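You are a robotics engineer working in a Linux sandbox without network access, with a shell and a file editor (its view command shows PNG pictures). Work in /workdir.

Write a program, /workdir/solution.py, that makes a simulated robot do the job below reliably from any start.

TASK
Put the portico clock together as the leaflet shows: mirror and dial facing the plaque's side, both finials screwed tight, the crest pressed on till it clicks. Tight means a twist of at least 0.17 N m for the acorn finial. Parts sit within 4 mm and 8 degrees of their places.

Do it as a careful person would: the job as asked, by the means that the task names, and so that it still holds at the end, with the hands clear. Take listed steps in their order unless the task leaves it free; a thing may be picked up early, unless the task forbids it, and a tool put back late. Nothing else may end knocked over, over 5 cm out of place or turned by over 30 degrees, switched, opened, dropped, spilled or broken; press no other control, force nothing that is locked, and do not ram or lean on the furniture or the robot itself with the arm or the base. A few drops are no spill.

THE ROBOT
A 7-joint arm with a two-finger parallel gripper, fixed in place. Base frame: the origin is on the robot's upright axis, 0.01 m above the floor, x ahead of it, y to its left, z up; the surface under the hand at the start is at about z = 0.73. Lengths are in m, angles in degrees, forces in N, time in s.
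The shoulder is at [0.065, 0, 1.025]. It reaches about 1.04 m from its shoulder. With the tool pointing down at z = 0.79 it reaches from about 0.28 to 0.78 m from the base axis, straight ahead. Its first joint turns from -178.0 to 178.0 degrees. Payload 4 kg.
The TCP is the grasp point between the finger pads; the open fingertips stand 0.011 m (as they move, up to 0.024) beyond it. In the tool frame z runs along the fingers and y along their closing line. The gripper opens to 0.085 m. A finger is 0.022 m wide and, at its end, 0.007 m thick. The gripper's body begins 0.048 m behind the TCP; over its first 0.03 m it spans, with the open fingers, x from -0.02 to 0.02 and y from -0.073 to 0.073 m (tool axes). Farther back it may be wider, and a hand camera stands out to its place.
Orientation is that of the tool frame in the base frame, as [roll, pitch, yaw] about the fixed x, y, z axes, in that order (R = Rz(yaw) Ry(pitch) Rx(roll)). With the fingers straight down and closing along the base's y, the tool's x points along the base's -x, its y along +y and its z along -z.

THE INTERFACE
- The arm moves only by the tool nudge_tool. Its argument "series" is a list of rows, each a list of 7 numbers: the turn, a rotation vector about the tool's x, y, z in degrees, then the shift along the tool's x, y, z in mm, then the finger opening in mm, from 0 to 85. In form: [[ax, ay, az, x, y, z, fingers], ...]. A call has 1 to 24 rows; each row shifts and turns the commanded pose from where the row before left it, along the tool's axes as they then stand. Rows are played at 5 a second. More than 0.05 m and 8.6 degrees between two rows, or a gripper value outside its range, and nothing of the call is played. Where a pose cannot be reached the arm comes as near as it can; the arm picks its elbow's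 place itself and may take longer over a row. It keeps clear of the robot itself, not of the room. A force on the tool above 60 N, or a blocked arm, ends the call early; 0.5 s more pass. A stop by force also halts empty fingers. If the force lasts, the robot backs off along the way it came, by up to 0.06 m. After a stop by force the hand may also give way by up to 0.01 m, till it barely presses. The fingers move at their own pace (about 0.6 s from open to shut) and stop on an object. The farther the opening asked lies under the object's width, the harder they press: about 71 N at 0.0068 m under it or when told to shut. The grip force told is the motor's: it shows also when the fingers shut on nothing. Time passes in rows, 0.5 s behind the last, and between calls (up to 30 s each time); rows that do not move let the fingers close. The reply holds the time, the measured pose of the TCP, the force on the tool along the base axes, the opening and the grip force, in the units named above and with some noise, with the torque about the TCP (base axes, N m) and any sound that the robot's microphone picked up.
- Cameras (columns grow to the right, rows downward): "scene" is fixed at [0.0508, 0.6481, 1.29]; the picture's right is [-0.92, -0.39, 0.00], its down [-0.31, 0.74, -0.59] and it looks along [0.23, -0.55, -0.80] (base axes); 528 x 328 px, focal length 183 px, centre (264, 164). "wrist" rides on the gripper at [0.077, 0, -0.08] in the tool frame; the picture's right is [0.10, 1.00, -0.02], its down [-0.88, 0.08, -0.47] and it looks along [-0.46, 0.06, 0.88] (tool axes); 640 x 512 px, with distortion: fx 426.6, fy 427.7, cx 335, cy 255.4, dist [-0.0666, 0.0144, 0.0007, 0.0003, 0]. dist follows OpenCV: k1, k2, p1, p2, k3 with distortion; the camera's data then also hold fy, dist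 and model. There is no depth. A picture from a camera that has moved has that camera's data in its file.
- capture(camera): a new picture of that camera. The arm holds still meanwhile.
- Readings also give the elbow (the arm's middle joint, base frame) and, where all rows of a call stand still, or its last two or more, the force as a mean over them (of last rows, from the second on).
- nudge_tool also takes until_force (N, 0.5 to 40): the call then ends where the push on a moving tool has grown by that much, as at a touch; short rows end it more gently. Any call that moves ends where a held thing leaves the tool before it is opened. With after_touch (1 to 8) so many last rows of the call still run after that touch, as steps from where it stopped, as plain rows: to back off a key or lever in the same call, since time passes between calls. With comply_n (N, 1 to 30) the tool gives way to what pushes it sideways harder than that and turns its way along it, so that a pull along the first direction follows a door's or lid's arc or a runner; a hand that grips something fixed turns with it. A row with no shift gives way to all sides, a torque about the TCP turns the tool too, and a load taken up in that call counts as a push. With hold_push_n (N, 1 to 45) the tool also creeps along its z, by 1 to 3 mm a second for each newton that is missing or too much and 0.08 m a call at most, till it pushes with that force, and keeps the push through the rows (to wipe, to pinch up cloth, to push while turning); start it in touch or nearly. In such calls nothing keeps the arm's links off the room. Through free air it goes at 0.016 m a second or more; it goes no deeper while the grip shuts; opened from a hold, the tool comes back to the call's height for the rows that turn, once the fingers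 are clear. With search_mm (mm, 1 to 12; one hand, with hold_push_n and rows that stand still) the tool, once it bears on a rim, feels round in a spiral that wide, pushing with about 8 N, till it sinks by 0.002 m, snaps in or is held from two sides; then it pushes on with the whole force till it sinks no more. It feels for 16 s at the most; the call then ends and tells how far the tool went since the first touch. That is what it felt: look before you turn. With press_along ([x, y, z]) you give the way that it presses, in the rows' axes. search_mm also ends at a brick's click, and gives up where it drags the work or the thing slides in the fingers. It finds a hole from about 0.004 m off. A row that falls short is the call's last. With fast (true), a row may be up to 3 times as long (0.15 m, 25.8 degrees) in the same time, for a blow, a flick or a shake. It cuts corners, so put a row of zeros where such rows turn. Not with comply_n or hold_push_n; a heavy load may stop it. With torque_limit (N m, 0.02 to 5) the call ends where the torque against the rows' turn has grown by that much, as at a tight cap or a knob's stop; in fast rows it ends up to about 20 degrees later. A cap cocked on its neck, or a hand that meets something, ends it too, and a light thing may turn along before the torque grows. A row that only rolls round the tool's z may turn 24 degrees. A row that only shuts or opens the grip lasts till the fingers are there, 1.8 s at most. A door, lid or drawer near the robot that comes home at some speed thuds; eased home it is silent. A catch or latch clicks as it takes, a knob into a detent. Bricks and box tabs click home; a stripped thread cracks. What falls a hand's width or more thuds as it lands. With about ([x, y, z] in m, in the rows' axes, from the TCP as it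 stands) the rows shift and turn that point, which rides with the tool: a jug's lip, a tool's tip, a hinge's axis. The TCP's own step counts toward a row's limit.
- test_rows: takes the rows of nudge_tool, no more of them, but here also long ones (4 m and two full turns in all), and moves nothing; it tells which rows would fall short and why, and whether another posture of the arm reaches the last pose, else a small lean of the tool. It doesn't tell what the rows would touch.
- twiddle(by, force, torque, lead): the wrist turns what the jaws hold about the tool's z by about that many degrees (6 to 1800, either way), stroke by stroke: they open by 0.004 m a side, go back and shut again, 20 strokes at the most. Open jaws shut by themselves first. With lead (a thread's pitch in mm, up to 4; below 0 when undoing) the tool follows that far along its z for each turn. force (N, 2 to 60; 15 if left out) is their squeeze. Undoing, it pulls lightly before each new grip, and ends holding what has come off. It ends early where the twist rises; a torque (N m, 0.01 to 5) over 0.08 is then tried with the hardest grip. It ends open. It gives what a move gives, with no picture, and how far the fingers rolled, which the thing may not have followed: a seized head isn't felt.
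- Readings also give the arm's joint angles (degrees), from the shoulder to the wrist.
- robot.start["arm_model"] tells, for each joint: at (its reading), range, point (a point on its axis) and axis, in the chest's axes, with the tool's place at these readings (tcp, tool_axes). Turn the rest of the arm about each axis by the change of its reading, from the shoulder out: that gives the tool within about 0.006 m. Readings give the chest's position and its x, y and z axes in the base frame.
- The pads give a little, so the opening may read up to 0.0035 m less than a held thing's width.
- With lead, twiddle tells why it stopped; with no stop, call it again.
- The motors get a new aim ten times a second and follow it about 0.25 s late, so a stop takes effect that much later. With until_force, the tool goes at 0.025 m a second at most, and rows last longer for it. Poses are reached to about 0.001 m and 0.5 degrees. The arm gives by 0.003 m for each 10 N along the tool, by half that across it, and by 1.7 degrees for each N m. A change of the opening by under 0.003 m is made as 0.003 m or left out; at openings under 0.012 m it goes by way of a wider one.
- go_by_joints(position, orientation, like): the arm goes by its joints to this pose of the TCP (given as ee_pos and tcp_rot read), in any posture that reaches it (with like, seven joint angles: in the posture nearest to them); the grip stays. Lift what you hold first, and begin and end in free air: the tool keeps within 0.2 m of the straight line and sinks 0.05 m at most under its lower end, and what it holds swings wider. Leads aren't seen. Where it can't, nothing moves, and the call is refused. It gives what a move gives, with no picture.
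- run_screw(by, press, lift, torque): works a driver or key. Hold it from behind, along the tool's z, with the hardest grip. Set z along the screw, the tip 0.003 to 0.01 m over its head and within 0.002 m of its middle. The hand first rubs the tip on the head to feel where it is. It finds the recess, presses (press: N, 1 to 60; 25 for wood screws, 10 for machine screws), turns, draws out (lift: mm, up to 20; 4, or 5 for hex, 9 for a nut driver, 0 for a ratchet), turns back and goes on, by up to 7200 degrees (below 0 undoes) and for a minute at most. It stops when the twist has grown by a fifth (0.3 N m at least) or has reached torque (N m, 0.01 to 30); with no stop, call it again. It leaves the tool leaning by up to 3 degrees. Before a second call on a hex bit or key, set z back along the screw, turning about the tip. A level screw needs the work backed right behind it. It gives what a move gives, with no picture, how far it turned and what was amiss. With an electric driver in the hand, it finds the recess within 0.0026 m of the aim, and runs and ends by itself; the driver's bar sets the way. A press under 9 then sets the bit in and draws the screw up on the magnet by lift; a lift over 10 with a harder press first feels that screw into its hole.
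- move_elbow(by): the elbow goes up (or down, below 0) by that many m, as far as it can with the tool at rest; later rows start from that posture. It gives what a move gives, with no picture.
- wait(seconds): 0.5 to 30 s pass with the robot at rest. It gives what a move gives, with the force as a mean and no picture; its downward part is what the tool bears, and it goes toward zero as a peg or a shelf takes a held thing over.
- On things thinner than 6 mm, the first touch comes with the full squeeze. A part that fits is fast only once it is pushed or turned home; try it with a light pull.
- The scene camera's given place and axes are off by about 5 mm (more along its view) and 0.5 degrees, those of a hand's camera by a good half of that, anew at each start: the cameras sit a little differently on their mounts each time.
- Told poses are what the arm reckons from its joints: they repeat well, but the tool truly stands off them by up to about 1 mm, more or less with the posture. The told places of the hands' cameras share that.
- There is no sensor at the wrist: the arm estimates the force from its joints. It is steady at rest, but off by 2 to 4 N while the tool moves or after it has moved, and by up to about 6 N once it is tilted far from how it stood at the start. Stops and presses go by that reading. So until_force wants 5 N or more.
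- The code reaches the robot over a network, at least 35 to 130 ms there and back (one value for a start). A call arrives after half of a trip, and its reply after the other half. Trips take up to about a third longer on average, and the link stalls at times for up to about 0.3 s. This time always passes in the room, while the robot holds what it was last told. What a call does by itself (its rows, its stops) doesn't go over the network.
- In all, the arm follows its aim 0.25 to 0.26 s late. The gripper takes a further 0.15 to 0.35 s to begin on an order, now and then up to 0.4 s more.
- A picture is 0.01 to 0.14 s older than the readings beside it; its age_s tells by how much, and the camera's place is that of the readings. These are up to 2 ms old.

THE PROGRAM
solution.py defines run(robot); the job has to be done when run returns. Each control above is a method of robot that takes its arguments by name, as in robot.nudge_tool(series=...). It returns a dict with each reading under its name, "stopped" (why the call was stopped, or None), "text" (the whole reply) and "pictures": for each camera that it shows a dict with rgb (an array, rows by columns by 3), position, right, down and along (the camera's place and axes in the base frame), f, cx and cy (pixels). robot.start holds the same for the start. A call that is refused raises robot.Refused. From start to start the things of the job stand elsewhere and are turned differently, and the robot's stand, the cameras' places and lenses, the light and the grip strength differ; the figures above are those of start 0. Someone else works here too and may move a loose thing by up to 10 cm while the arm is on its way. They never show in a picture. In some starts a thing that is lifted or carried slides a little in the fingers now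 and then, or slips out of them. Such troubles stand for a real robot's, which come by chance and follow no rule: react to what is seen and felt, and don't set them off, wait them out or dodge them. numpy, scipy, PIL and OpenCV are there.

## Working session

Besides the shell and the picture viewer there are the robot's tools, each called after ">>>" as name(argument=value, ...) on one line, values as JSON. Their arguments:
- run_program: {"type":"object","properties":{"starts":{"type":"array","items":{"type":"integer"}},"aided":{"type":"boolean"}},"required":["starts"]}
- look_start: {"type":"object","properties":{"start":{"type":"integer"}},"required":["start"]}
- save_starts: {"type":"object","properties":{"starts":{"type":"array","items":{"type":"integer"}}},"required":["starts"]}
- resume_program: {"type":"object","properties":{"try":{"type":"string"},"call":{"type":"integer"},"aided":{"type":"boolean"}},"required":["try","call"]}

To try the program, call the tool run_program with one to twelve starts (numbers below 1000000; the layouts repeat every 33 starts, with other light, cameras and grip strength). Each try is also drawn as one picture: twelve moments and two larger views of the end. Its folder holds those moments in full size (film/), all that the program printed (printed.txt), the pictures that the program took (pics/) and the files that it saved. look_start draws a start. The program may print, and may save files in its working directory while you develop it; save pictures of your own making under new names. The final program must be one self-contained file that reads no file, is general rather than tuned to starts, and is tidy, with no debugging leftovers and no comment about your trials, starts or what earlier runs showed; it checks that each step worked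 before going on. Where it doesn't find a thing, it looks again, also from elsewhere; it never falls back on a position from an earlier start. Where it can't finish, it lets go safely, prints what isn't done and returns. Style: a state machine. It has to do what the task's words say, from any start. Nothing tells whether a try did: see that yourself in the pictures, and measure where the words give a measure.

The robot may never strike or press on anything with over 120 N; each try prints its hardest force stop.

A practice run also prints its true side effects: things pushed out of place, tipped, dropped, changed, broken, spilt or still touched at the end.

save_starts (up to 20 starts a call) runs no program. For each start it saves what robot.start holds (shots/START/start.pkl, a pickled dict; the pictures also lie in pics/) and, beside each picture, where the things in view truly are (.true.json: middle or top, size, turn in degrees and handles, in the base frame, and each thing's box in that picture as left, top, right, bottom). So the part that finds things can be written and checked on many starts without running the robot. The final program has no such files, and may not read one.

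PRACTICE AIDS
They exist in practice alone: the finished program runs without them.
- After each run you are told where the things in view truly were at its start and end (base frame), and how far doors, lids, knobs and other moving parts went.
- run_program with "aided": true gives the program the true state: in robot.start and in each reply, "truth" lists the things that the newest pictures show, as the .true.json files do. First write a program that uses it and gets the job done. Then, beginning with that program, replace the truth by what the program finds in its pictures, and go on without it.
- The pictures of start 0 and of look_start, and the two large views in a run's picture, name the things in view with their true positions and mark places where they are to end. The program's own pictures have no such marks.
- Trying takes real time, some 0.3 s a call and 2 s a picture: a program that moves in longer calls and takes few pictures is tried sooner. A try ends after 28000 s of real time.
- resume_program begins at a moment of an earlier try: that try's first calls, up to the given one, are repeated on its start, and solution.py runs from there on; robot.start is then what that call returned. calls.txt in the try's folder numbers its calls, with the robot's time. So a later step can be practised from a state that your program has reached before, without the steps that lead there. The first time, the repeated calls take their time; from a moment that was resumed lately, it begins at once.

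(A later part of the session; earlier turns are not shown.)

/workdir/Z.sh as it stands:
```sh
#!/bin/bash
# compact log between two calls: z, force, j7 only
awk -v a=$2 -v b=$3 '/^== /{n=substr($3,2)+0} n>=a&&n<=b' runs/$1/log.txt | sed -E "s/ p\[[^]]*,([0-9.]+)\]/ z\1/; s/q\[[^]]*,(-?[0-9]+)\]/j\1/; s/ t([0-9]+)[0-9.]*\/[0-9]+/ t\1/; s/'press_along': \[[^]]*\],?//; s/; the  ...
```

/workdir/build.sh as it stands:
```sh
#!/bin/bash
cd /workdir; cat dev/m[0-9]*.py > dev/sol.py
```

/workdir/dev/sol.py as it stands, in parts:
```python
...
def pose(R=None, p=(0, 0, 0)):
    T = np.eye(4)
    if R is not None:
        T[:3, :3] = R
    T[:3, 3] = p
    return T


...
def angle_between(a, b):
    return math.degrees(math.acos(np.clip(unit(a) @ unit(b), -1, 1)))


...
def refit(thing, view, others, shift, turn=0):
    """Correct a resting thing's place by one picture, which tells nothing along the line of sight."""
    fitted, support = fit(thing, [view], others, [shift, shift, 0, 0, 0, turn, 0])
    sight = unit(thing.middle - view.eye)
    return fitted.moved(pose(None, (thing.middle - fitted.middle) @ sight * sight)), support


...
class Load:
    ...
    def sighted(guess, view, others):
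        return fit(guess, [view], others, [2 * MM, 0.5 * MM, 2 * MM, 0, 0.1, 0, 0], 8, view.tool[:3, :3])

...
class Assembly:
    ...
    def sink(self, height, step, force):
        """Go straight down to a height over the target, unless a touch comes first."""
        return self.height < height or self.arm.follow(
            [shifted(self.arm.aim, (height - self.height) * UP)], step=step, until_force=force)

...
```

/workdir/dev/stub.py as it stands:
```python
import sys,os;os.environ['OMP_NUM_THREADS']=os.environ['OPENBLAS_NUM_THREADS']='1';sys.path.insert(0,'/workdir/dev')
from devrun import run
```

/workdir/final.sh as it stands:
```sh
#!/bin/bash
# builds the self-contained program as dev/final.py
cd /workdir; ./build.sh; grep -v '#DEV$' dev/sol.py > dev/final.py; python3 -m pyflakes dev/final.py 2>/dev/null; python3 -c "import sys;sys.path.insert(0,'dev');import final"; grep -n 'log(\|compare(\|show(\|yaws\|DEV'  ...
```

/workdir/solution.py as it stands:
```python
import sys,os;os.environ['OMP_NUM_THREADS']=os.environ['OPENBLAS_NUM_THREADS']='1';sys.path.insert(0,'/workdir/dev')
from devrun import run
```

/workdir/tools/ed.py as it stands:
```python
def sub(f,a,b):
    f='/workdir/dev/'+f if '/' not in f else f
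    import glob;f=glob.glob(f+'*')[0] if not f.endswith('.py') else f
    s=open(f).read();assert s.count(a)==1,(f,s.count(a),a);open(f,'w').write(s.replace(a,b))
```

View /workdir/view/a.png

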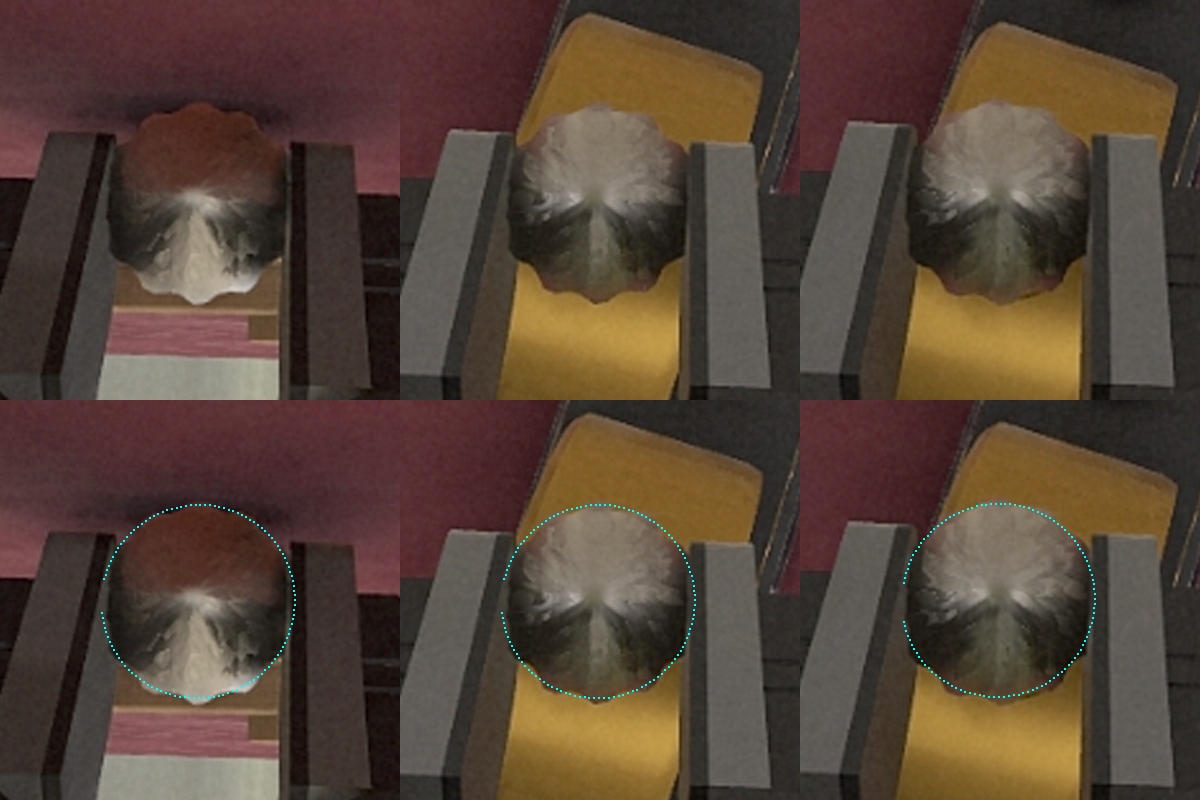

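```bash
cd /workdir && cat > tools/e1.py <<'E'
from ed import sub
sub('m62','''        seen, self.support = self.sighted(fitted, view, others)
        thing, seen = (thing, thing) if self.edge_on else (fitted, seen)
''','''        self.end_on = thing.kind == "crest" and angle_between(thing.pose[:3, 2], view.eye - thing.middle) < 25
        seen, self.support = self.sighted(fitted, view, others)
        thing, seen = (thing, thing) if self.edge_on else (fitted, fitted if self.end_on else seen)
''')
sub('m62','''        if self.edge_on:
            now, support = now if''','''        if self.end_on:  # its outline is a circle, which shows neither
            now, support = refit(before, view, others, MM)
        elif self.edge_on:
            now, support = now if''')
sub('m70','''else 2 * MM, 10) and self.sink(-6 * MM, MM, 6)''','''else 2 * MM, 10) and self.sink(-10 * MM, MM, 6)''')
E
cd tools && python3 e1.py; cd ..; for r in runs/02[1456]*/; do g=$(grep -h "^grip" $r/log.txt | tail -1 | awk '{print $4}'); echo "${r:5:3}${r:14:3} g$g $(grep -h '^pressed to\|^eased\|^PLAN crest (.crest., True' $r/log.txt | awk '/^PLAN/{p="T" $9;next}{if(p){printf "%s ",p;p=""};printf "%s%s%s ",substr($1,1,1),$3,($4=="True"?"*":"")}')"; done | awk 'NF>2'; ./Z.sh 026_start154 650 661 120 | head -24
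```

```text
021132 g50.3 T40.0, e1.3* 
021134 g35.7 T40.0, p0.7* e0.8* 
021136 g53.6 T45.0, p1.7 p0.3* e1.1* 
021137 g82.8 T40.0, p0.5* e0.7* 
021139 g33.0 T40.0, p1.0* e1.1* 
021140 g57.6 T40.0, p-0.5* e-0.1* 
021143 g82.9 T40.0, e0.9* 
024145 g30.1 T45.0, p-1.5* e-1.2* 
024147 g45.7 T45.0, p0.6* e1.1* 
024149 g42.3 T40.0, p0.6 p-1.8 p-14.7 e-14.7 T5.0, p2.1 p0.9 p-10.0* e-10.5* 
024152 g54.7 T40.0, p-1.1 p-4.8* e-4.2* 
025155 g49.7 T40.0, p0.8* e0.8* 
025156 g77.1 T40.0, e0.3* 
025159 g77.0 T40.0, e1.5* 
025160 g78.5 T40.0, e0.4* 
025161 g64.4 T45.0, p0.7* e1.0* 
025162 g70.3 T40.0, p-0.4* e0.1* 
025163 g33.5 T40.0, e0.5* 
026153 g80.6 T40.0, e0.7* 
026154 g62.9 T40.0, p6.4 p-1.1 p-2.2 e-2.2 T0.0, p0.2* e0.2* 
026156 g75.7 T40.0, e0.7* 
026157 g82.7 T40.0, e2.3* 
026158 g81.1 T40.0, p-0.8 p-1.8* e-1.3* 
026161 g65.0 T45.0, p-0.7* e-0.5* 
== LIFT @651
  #652 nudge7 {uf: 20} t1701 z0.7923 F[-0.8,0.2,0.1] M-0.07 w21.9/68 j-34 
== CARRY @652
  #653 nudge24  t1707 z1.0515 F[-1.5,0.4,0.1] M-0.24 w21.9/68 j-33 
  #654 nudge10  t1709 z1.0838 F[0.7,1.8,-0.3] M-0.34 w21.9/68 j7 
  #655 nudge2  t1710 z1.0444 F[0.6,0.7,0.8] M-0.12 w21.9/68 j9 
slip -5.0 0.34 | [0.6,-0.2,-3.3,6.6,-9.8,-0.0] 0.53 was 0.59
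   truth crest [0.3, -1.7, -2.9] tilt 11.6 4 yaw 124.1 126.0 
clock 0.56 [-0.4,0.8,-0.0,0.0,0.0,0.1]
   truth plinth [-2.2, -0.6, 1.3] tilt 0.0 0 yaw 79.5 80.0 
== INSERT @656
  #657 nudge3 {uf: 8} t1712 z1.0443 F[-0.8,1.8,0.2] M-0.23 w21.9/68 j8 
  #658 nudge2 {uf: 8} t1713 z1.0411 F[-1.0,2.3,0.4] M-0.35 w21.9/68 j8 
  #659 nudge11 {uf: 6} t1716 z1.0337 F[-1.7,1.3,2.8] M-0.27 w21.9/68 j9 
entered -3.0 aside 0.2
  #660 nudge2 {uf: 10} t1717 z1.0336 F[-2.6,0.6,6.5] M-0.25 w21.9/68 j9 
  #661 nudge13 {uf: 6} t1718 z1.0337 F[-1.6,2.0,-0.5] M-0.27 w21.9/69 j9 stopped in row 6: the force on the tool changed
seated at 6.8
== PRESS @661
  #662 nudge15 {push: 25,} t1722 z1.0333 F[-5.37,-0.54,21.52] M-0.32 w21.9/68 j9 
pressed to 6.4 False
  #663 nudge15 {push: 35,} t1725 z1.0258 F[2.02,2.43,31.31] M-0.39 w21.9/66 j10 
pressed to -1.1 False
  #664 nudge15 {push: 45,} t1729 z1.0247 F[3.44,2.43,42.97] M-0.09 w21.9/65 j10 stops so far: 1 | stopped in row 15: the
```

```bash
cd /workdir && ./final.sh >/dev/null; cp dev/final.py solution.py
```

```text
(no output)
```

>>> run_program(starts=[197,173])

```text
start 197: the program ran to its end; ended at 1710 s after 608 calls; force stops 0; side effects: none; picture: runs/030_start197/film.png
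truly, at the start (base frame, m): clock plinth middle [0.529, 0.489, 0.815], turned -41.0 degrees; round column base middle [0.313, 0.434, 0.742], turned -143.0 degrees; alabaster column middle [0.515, 0.703, 0.773], turned -160.0 degrees; square capital middle [0.239, 0.584, 0.742], turned 37.0 degrees; round column base middle [0.771, 0.23, 0.742], turned -15.0 degrees; alabaster column middle [0.648, 0.182, 0.773], turned 49.0 degrees; square capital middle [0.675, 0.238, 0.742], turned -36.0 degrees; clock bridge middle [0.509, 0.374, 0.747], turned 139.0 degrees; clock mirror middle [0.316, 0.727, 0.802], turned 142.0 degrees; blue urn middle [0.227, 0.637, 0.762], turned -59.0 degrees; clock drum middle [0.757, 0.45, 0.786], turned 31.0 degrees; acorn finial middle [0.168, 0.7, 0.745], turned -28.0 degrees; acorn finial middle [0.608, 0.136, 0.745], turned 68.0 degrees; pine cone crest middle [0.636, 0.259, 0.744], turned 22.0 degrees; bridge rest middle [0.442, 0.321, 0.741], turned -65.0 degrees
truly, at the end (base frame, m): clock plinth middle [0.475, 0.439, 0.815], turned -22.0 degrees; round column base middle [0.407, 0.466, 0.773], turned -127.0 degrees; alabaster column middle [0.407, 0.466, 0.82], turned -171.0 degrees; clock bridge middle [0.475, 0.439, 0.887], turned -22.0 degrees; blue urn middle [0.469, 0.422, 0.794], turned -105.0 degrees; clock drum middle [0.475, 0.439, 0.94], turned -22.0 degrees; acorn finial middle [0.406, 0.466, 0.904], turned -40.0 degrees; acorn finial middle [0.544, 0.411, 0.904], turned 112.0 degrees; pine cone crest middle [0.475, 0.439, 1.002], turned 169.0 degrees; bridge rest middle [0.442, 0.321, 0.741], turned -65.0 degrees
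The clock is put together.

start 173: the program ran to its end; ended at 1559 s after 593 calls; force stops 0; side effects: none; picture: runs/030_start173/film.png
truly, at the start (base frame, m): clock plinth middle [0.45, 0.513, 0.81], turned -111.0 degrees; round column base middle [0.241, 0.648, 0.739], turned 62.0 degrees; alabaster column middle [0.044, 0.596, 0.769], turned -22.0 degrees; square capital middle [0.594, 0.46, 0.739], turned -112.0 degrees; round column base middle [0.507, 0.271, 0.739], turned -20.0 degrees; alabaster column middle [0.573, 0.383, 0.769], turned -6.0 degrees; square capital middle [0.352, 0.517, 0.739], turned 129.0 degrees; clock bridge middle [0.33, 0.371, 0.758], turned 145.0 degrees; clock mirror middle [0.343, 0.777, 0.798], turned 147.0 degrees; blue urn middle [0.204, 0.538, 0.758], turned 152.0 degrees; clock drum middle [0.652, 0.177, 0.782], turned 109.0 degrees; acorn finial middle [0.213, 0.455, 0.742], turned -129.0 degrees; acorn finial middle [0.718, 0.232, 0.741], turned 0.0 degrees; pine cone crest middle [0.611, 0.126, 0.741], turned 7.0 degrees; bridge rest middle [0.347, 0.387, 0.739], turned -45.0 degrees
truly, at the end (base frame, m): clock plinth middle [0.457, 0.434, 0.81], turned -107.0 degrees; clock bridge middle [0.456, 0.434, 0.88], turned 73.0 degrees; clock drum middle [0.456, 0.434, 0.931], turned -107.0 degrees; acorn finial middle [0.478, 0.503, 0.897], turned -33.0 degrees; acorn finial middle [0.436, 0.366, 0.897], turned -20.0 degrees; pine cone crest middle [0.456, 0.434, 0.992], turned 132.0 degrees; bridge rest middle [0.338, 0.376, 0.739], turned -56.0 degrees
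CARRY: the hand has no room at the part's place as it holds it now
CARRY: the hand has no room at the part's place as it holds it now
CARRY: the hand has no room at the part's place as it holds it now
CARRY: the hand has no room at the part's place as it holds it now
INSERT: the finial didn't find its rod or socket
The clock is put together.
```

```bash
cd /workdir; ls; wc -l solution.py dev/m*.py; ls runs | tail -20
```

```text
L.sh
R.sh
S.sh
YAWS
Z.sh
build.sh
dev
exp.py
final.sh
limit.txt
mem.log
pics
resume.txt
runs
shots
solution.py
start0
tools
view
23:10 applied: hand model, router margins, shunned visits, SCREW/TIGHTEN, resync. mem.log = memory monitor (nohup)
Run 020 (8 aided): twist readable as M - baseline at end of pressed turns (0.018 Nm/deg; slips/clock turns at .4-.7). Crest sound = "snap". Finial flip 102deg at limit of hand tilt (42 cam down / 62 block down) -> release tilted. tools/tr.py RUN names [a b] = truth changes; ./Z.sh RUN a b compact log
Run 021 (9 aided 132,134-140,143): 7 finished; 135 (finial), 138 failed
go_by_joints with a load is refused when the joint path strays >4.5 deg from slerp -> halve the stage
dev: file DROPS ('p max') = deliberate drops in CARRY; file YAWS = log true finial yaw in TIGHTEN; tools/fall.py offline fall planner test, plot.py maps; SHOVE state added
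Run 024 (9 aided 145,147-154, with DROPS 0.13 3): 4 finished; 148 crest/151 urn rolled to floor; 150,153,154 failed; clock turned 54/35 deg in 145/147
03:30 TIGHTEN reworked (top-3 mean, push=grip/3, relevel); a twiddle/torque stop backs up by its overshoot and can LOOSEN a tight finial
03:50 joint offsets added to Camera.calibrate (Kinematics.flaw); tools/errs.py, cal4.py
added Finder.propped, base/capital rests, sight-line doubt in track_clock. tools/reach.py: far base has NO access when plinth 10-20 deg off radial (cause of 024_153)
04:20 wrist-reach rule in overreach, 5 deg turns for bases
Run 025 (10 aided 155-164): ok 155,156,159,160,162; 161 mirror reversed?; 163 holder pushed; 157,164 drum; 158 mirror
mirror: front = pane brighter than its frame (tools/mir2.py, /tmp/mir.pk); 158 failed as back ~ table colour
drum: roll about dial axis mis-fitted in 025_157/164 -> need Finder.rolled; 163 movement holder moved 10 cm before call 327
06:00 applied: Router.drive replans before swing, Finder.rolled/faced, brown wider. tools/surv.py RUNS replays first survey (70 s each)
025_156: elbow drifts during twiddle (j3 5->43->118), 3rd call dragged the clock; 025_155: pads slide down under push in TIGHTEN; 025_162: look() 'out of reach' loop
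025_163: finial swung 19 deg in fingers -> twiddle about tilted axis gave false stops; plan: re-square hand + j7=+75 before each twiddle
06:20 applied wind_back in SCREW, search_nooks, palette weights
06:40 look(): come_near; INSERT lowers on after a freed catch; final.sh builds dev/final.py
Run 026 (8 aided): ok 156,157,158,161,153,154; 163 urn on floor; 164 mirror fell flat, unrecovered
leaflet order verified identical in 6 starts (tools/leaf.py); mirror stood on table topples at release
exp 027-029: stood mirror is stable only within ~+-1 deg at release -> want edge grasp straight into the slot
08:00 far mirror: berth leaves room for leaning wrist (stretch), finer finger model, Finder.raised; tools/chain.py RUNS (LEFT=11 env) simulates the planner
  2660 solution.py
    97 dev/m00_head.py
    73 dev/m10_kin.py
   104 dev/m12_arm.py
   210 dev/m20_shapes.py
   173 dev/m22_parts.py
   140 dev/m30_camera.py
    76 dev/m32_colour.py
    91 dev/m34_fit.py
   303 dev/m36_find.py
   211 dev/m50_route.py
   214 dev/m52_grasp.py
   304 dev/m60_scene.py
    46 dev/m62_hand.py
   260 dev/m64_errands.py
   393 dev/m70_machine.py
  5355 total
025_start158
025_start159
025_start160
025_start161
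025_start162
025_start163
025_start164
026_start153
026_start154
026_start156
026_start157
026_start158
026_start161
026_start163
026_start164
027_start164
028_start164
029_start164
030_start173
030_start197
```

View /workdir/runs/030_start173/film.png

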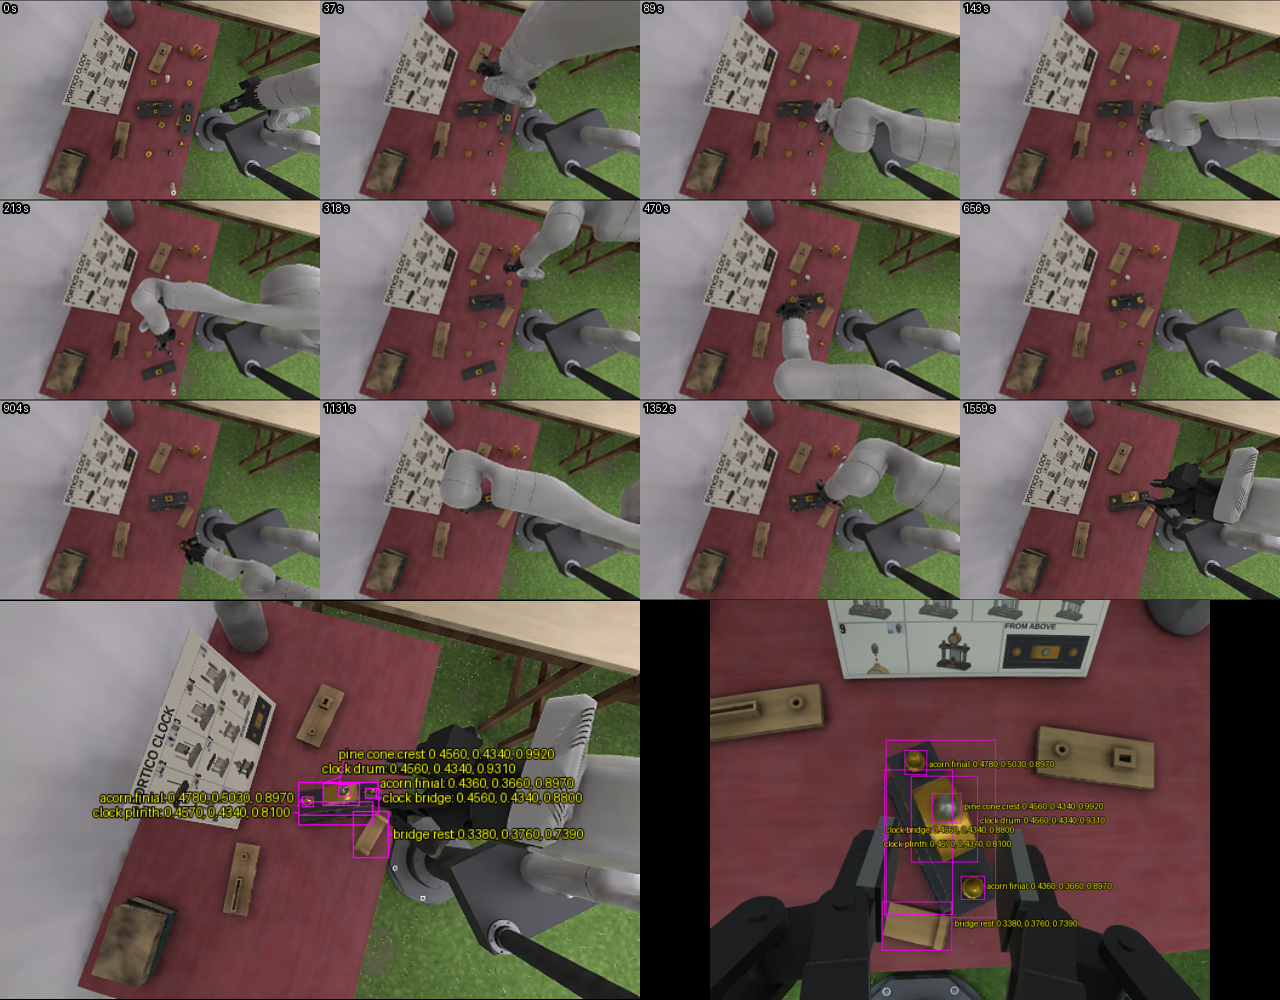

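```bash
cd /workdir; cp dev/final.py /workdir/dev/final_030.py; ./build.sh; cp dev/stub.py solution.py; cat resume.txt; : > resume.txt; ls STOP DROPS 2>&1; cat limit.txt; cat dev/stub.py; free -g | head -2; df -h /workdir | tail -1
```

```text
026_start164 131 /workdir/exp.py
ls: cannot access 'STOP': No such file or directory
ls: cannot access 'DROPS': No such file or directory
5400
import sys,os;os.environ['OMP_NUM_THREADS']=os.environ['OPENBLAS_NUM_THREADS']='1';sys.path.insert(0,'/workdir/dev')
from devrun import run
               total        used        free      shared  buff/cache   available
Mem:               3           0           3           0           0           3
/dev/vda        252G   16G   66G  20% /
```

```bash
cd /workdir; cat dev/devrun.py; cat S.sh
```

```text
from sol import *
import resource,devlog,pickle,os,traceback,time,sol
from devlog import *
def save(m,state,n):
    r,rep=m.arm.robot,m.arm.reply;m.arm.robot=None;m.arm.reply={k:v for k,v in rep.items() if k not in('pictures','truth')}
    pickle.dump((m,state.name),open(f'st_{n:04d}.pk','wb'));m.arm.robot=r
def run(robot):
    cv2.setNumThreads(1)
    try:
        import signal
        def alarm(*a): raise RuntimeError('dev alarm')
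        signal.signal(signal.SIGALRM,alarm);signal.alarm(LIMIT+300)
    except Exception as e: log('no alarm',e)
    DROPS=os.path.exists('/workdir/DROPS') and open('/workdir/DROPS').read().split();dropped=[];rng=np.random.default_rng()
    robot=Logged(robot);ROBOT[0]=robot
    sol.print=lambda *a:log('PRINT',*a) if not str(a[0]).split(':')[0].isupper() else None
    if robot.start['time_s']>0:
        name,n,*rest=open('/workdir/resume.txt').read().split();robot.n=int(n)
        m,state=pickle.load(open(f'/workdir/runs/{name}/st_{int(n):04d}.pk','rb'));m.arm.robot=robot;robot.last=m.arm.reply;state=State[state]
        if rest:
            exec(open(rest[0]).read(),{**globals(),'m':m,'arm':m.arm,'scene':m.scene,'robot':robot});return
    else: m,state=Assembly(robot),State.SURVEY
    try:
        for _ in range(600):
            if state is State.DONE or time.time()-T0>LIMIT: break
            robot.drop=None
            if DROPS and state is State.CARRY and len(dropped)<int(DROPS[1]) and m.transfer.thing.kind not in dropped and rng.uniform()<float(DROPS[0])*(1+(m.transfer.thing.kind in('urn','mirror','bridge','drum','crest'))):
                try: n=int(norm((m.arm.pose-m.goal(0))[:3,3])/.028)+8
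                except Exception: n=10
                robot.drop=int(rng.integers(0,n));dropped.append(m.transfer.thing.kind)
            save(m,state,robot.n);log(f'== {state.name} @{robot.n} cpu{time.process_time():.0f} rss{resource.getrusage(0).ru_maxrss//1024}');state=m.advance(state)
        if robot.truth: robot.r.capture and final(robot.r.capture(camera='scene')['truth'])
    except Exception: log(traceback.format_exc());print(traceback.format_exc()[-300:])
    log('END',len(m.todo),'left; calls',robot.n,'sim',robot.last['time_s'],'real',round(time.time()-T0),'cpu',round(time.process_time()),'rss',resource.getrusage(0).ru_maxrss//1024)
    print(len(m.todo),'left')
#!/bin/bash
# short story of a run
for r in "$@"; do echo "--- $r"; grep -E '^(==|PLAN|TROUBLE|BLOCKED|STUCK|GONE|DROPPED|END|PRINT|GUARD|missing|inspect|found at|Traceback|[A-Za-z]*Error)|REFUSED|heard' /workdir/runs/$r/log.txt | awk '/^==/{at=$3;next} /REFUSED/{if(at!=ra)printf " R%s",at; ra=at; next} /^PLAN/{k=$2 $3 $4; if(k!=last){printf "%s", " " $2 ((index($3,$2)&&$4=="True,")?"":"<" $3 $5 ">")}; last=k; next} /heard/{printf " [%s%s]", $1, substr($0,index($0,"heard")+6,6);next} /^BLOCKED/{printf " B";next} /^STUCK/{printf " S%s",$3;next} /^found at/{printf " F";next} /^inspect/{printf " I%s",$3;next} {last="";print "\n  " at, substr($0,1,110)}' | tr -d "'(" | grep -v '^$' | head -40; done
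```

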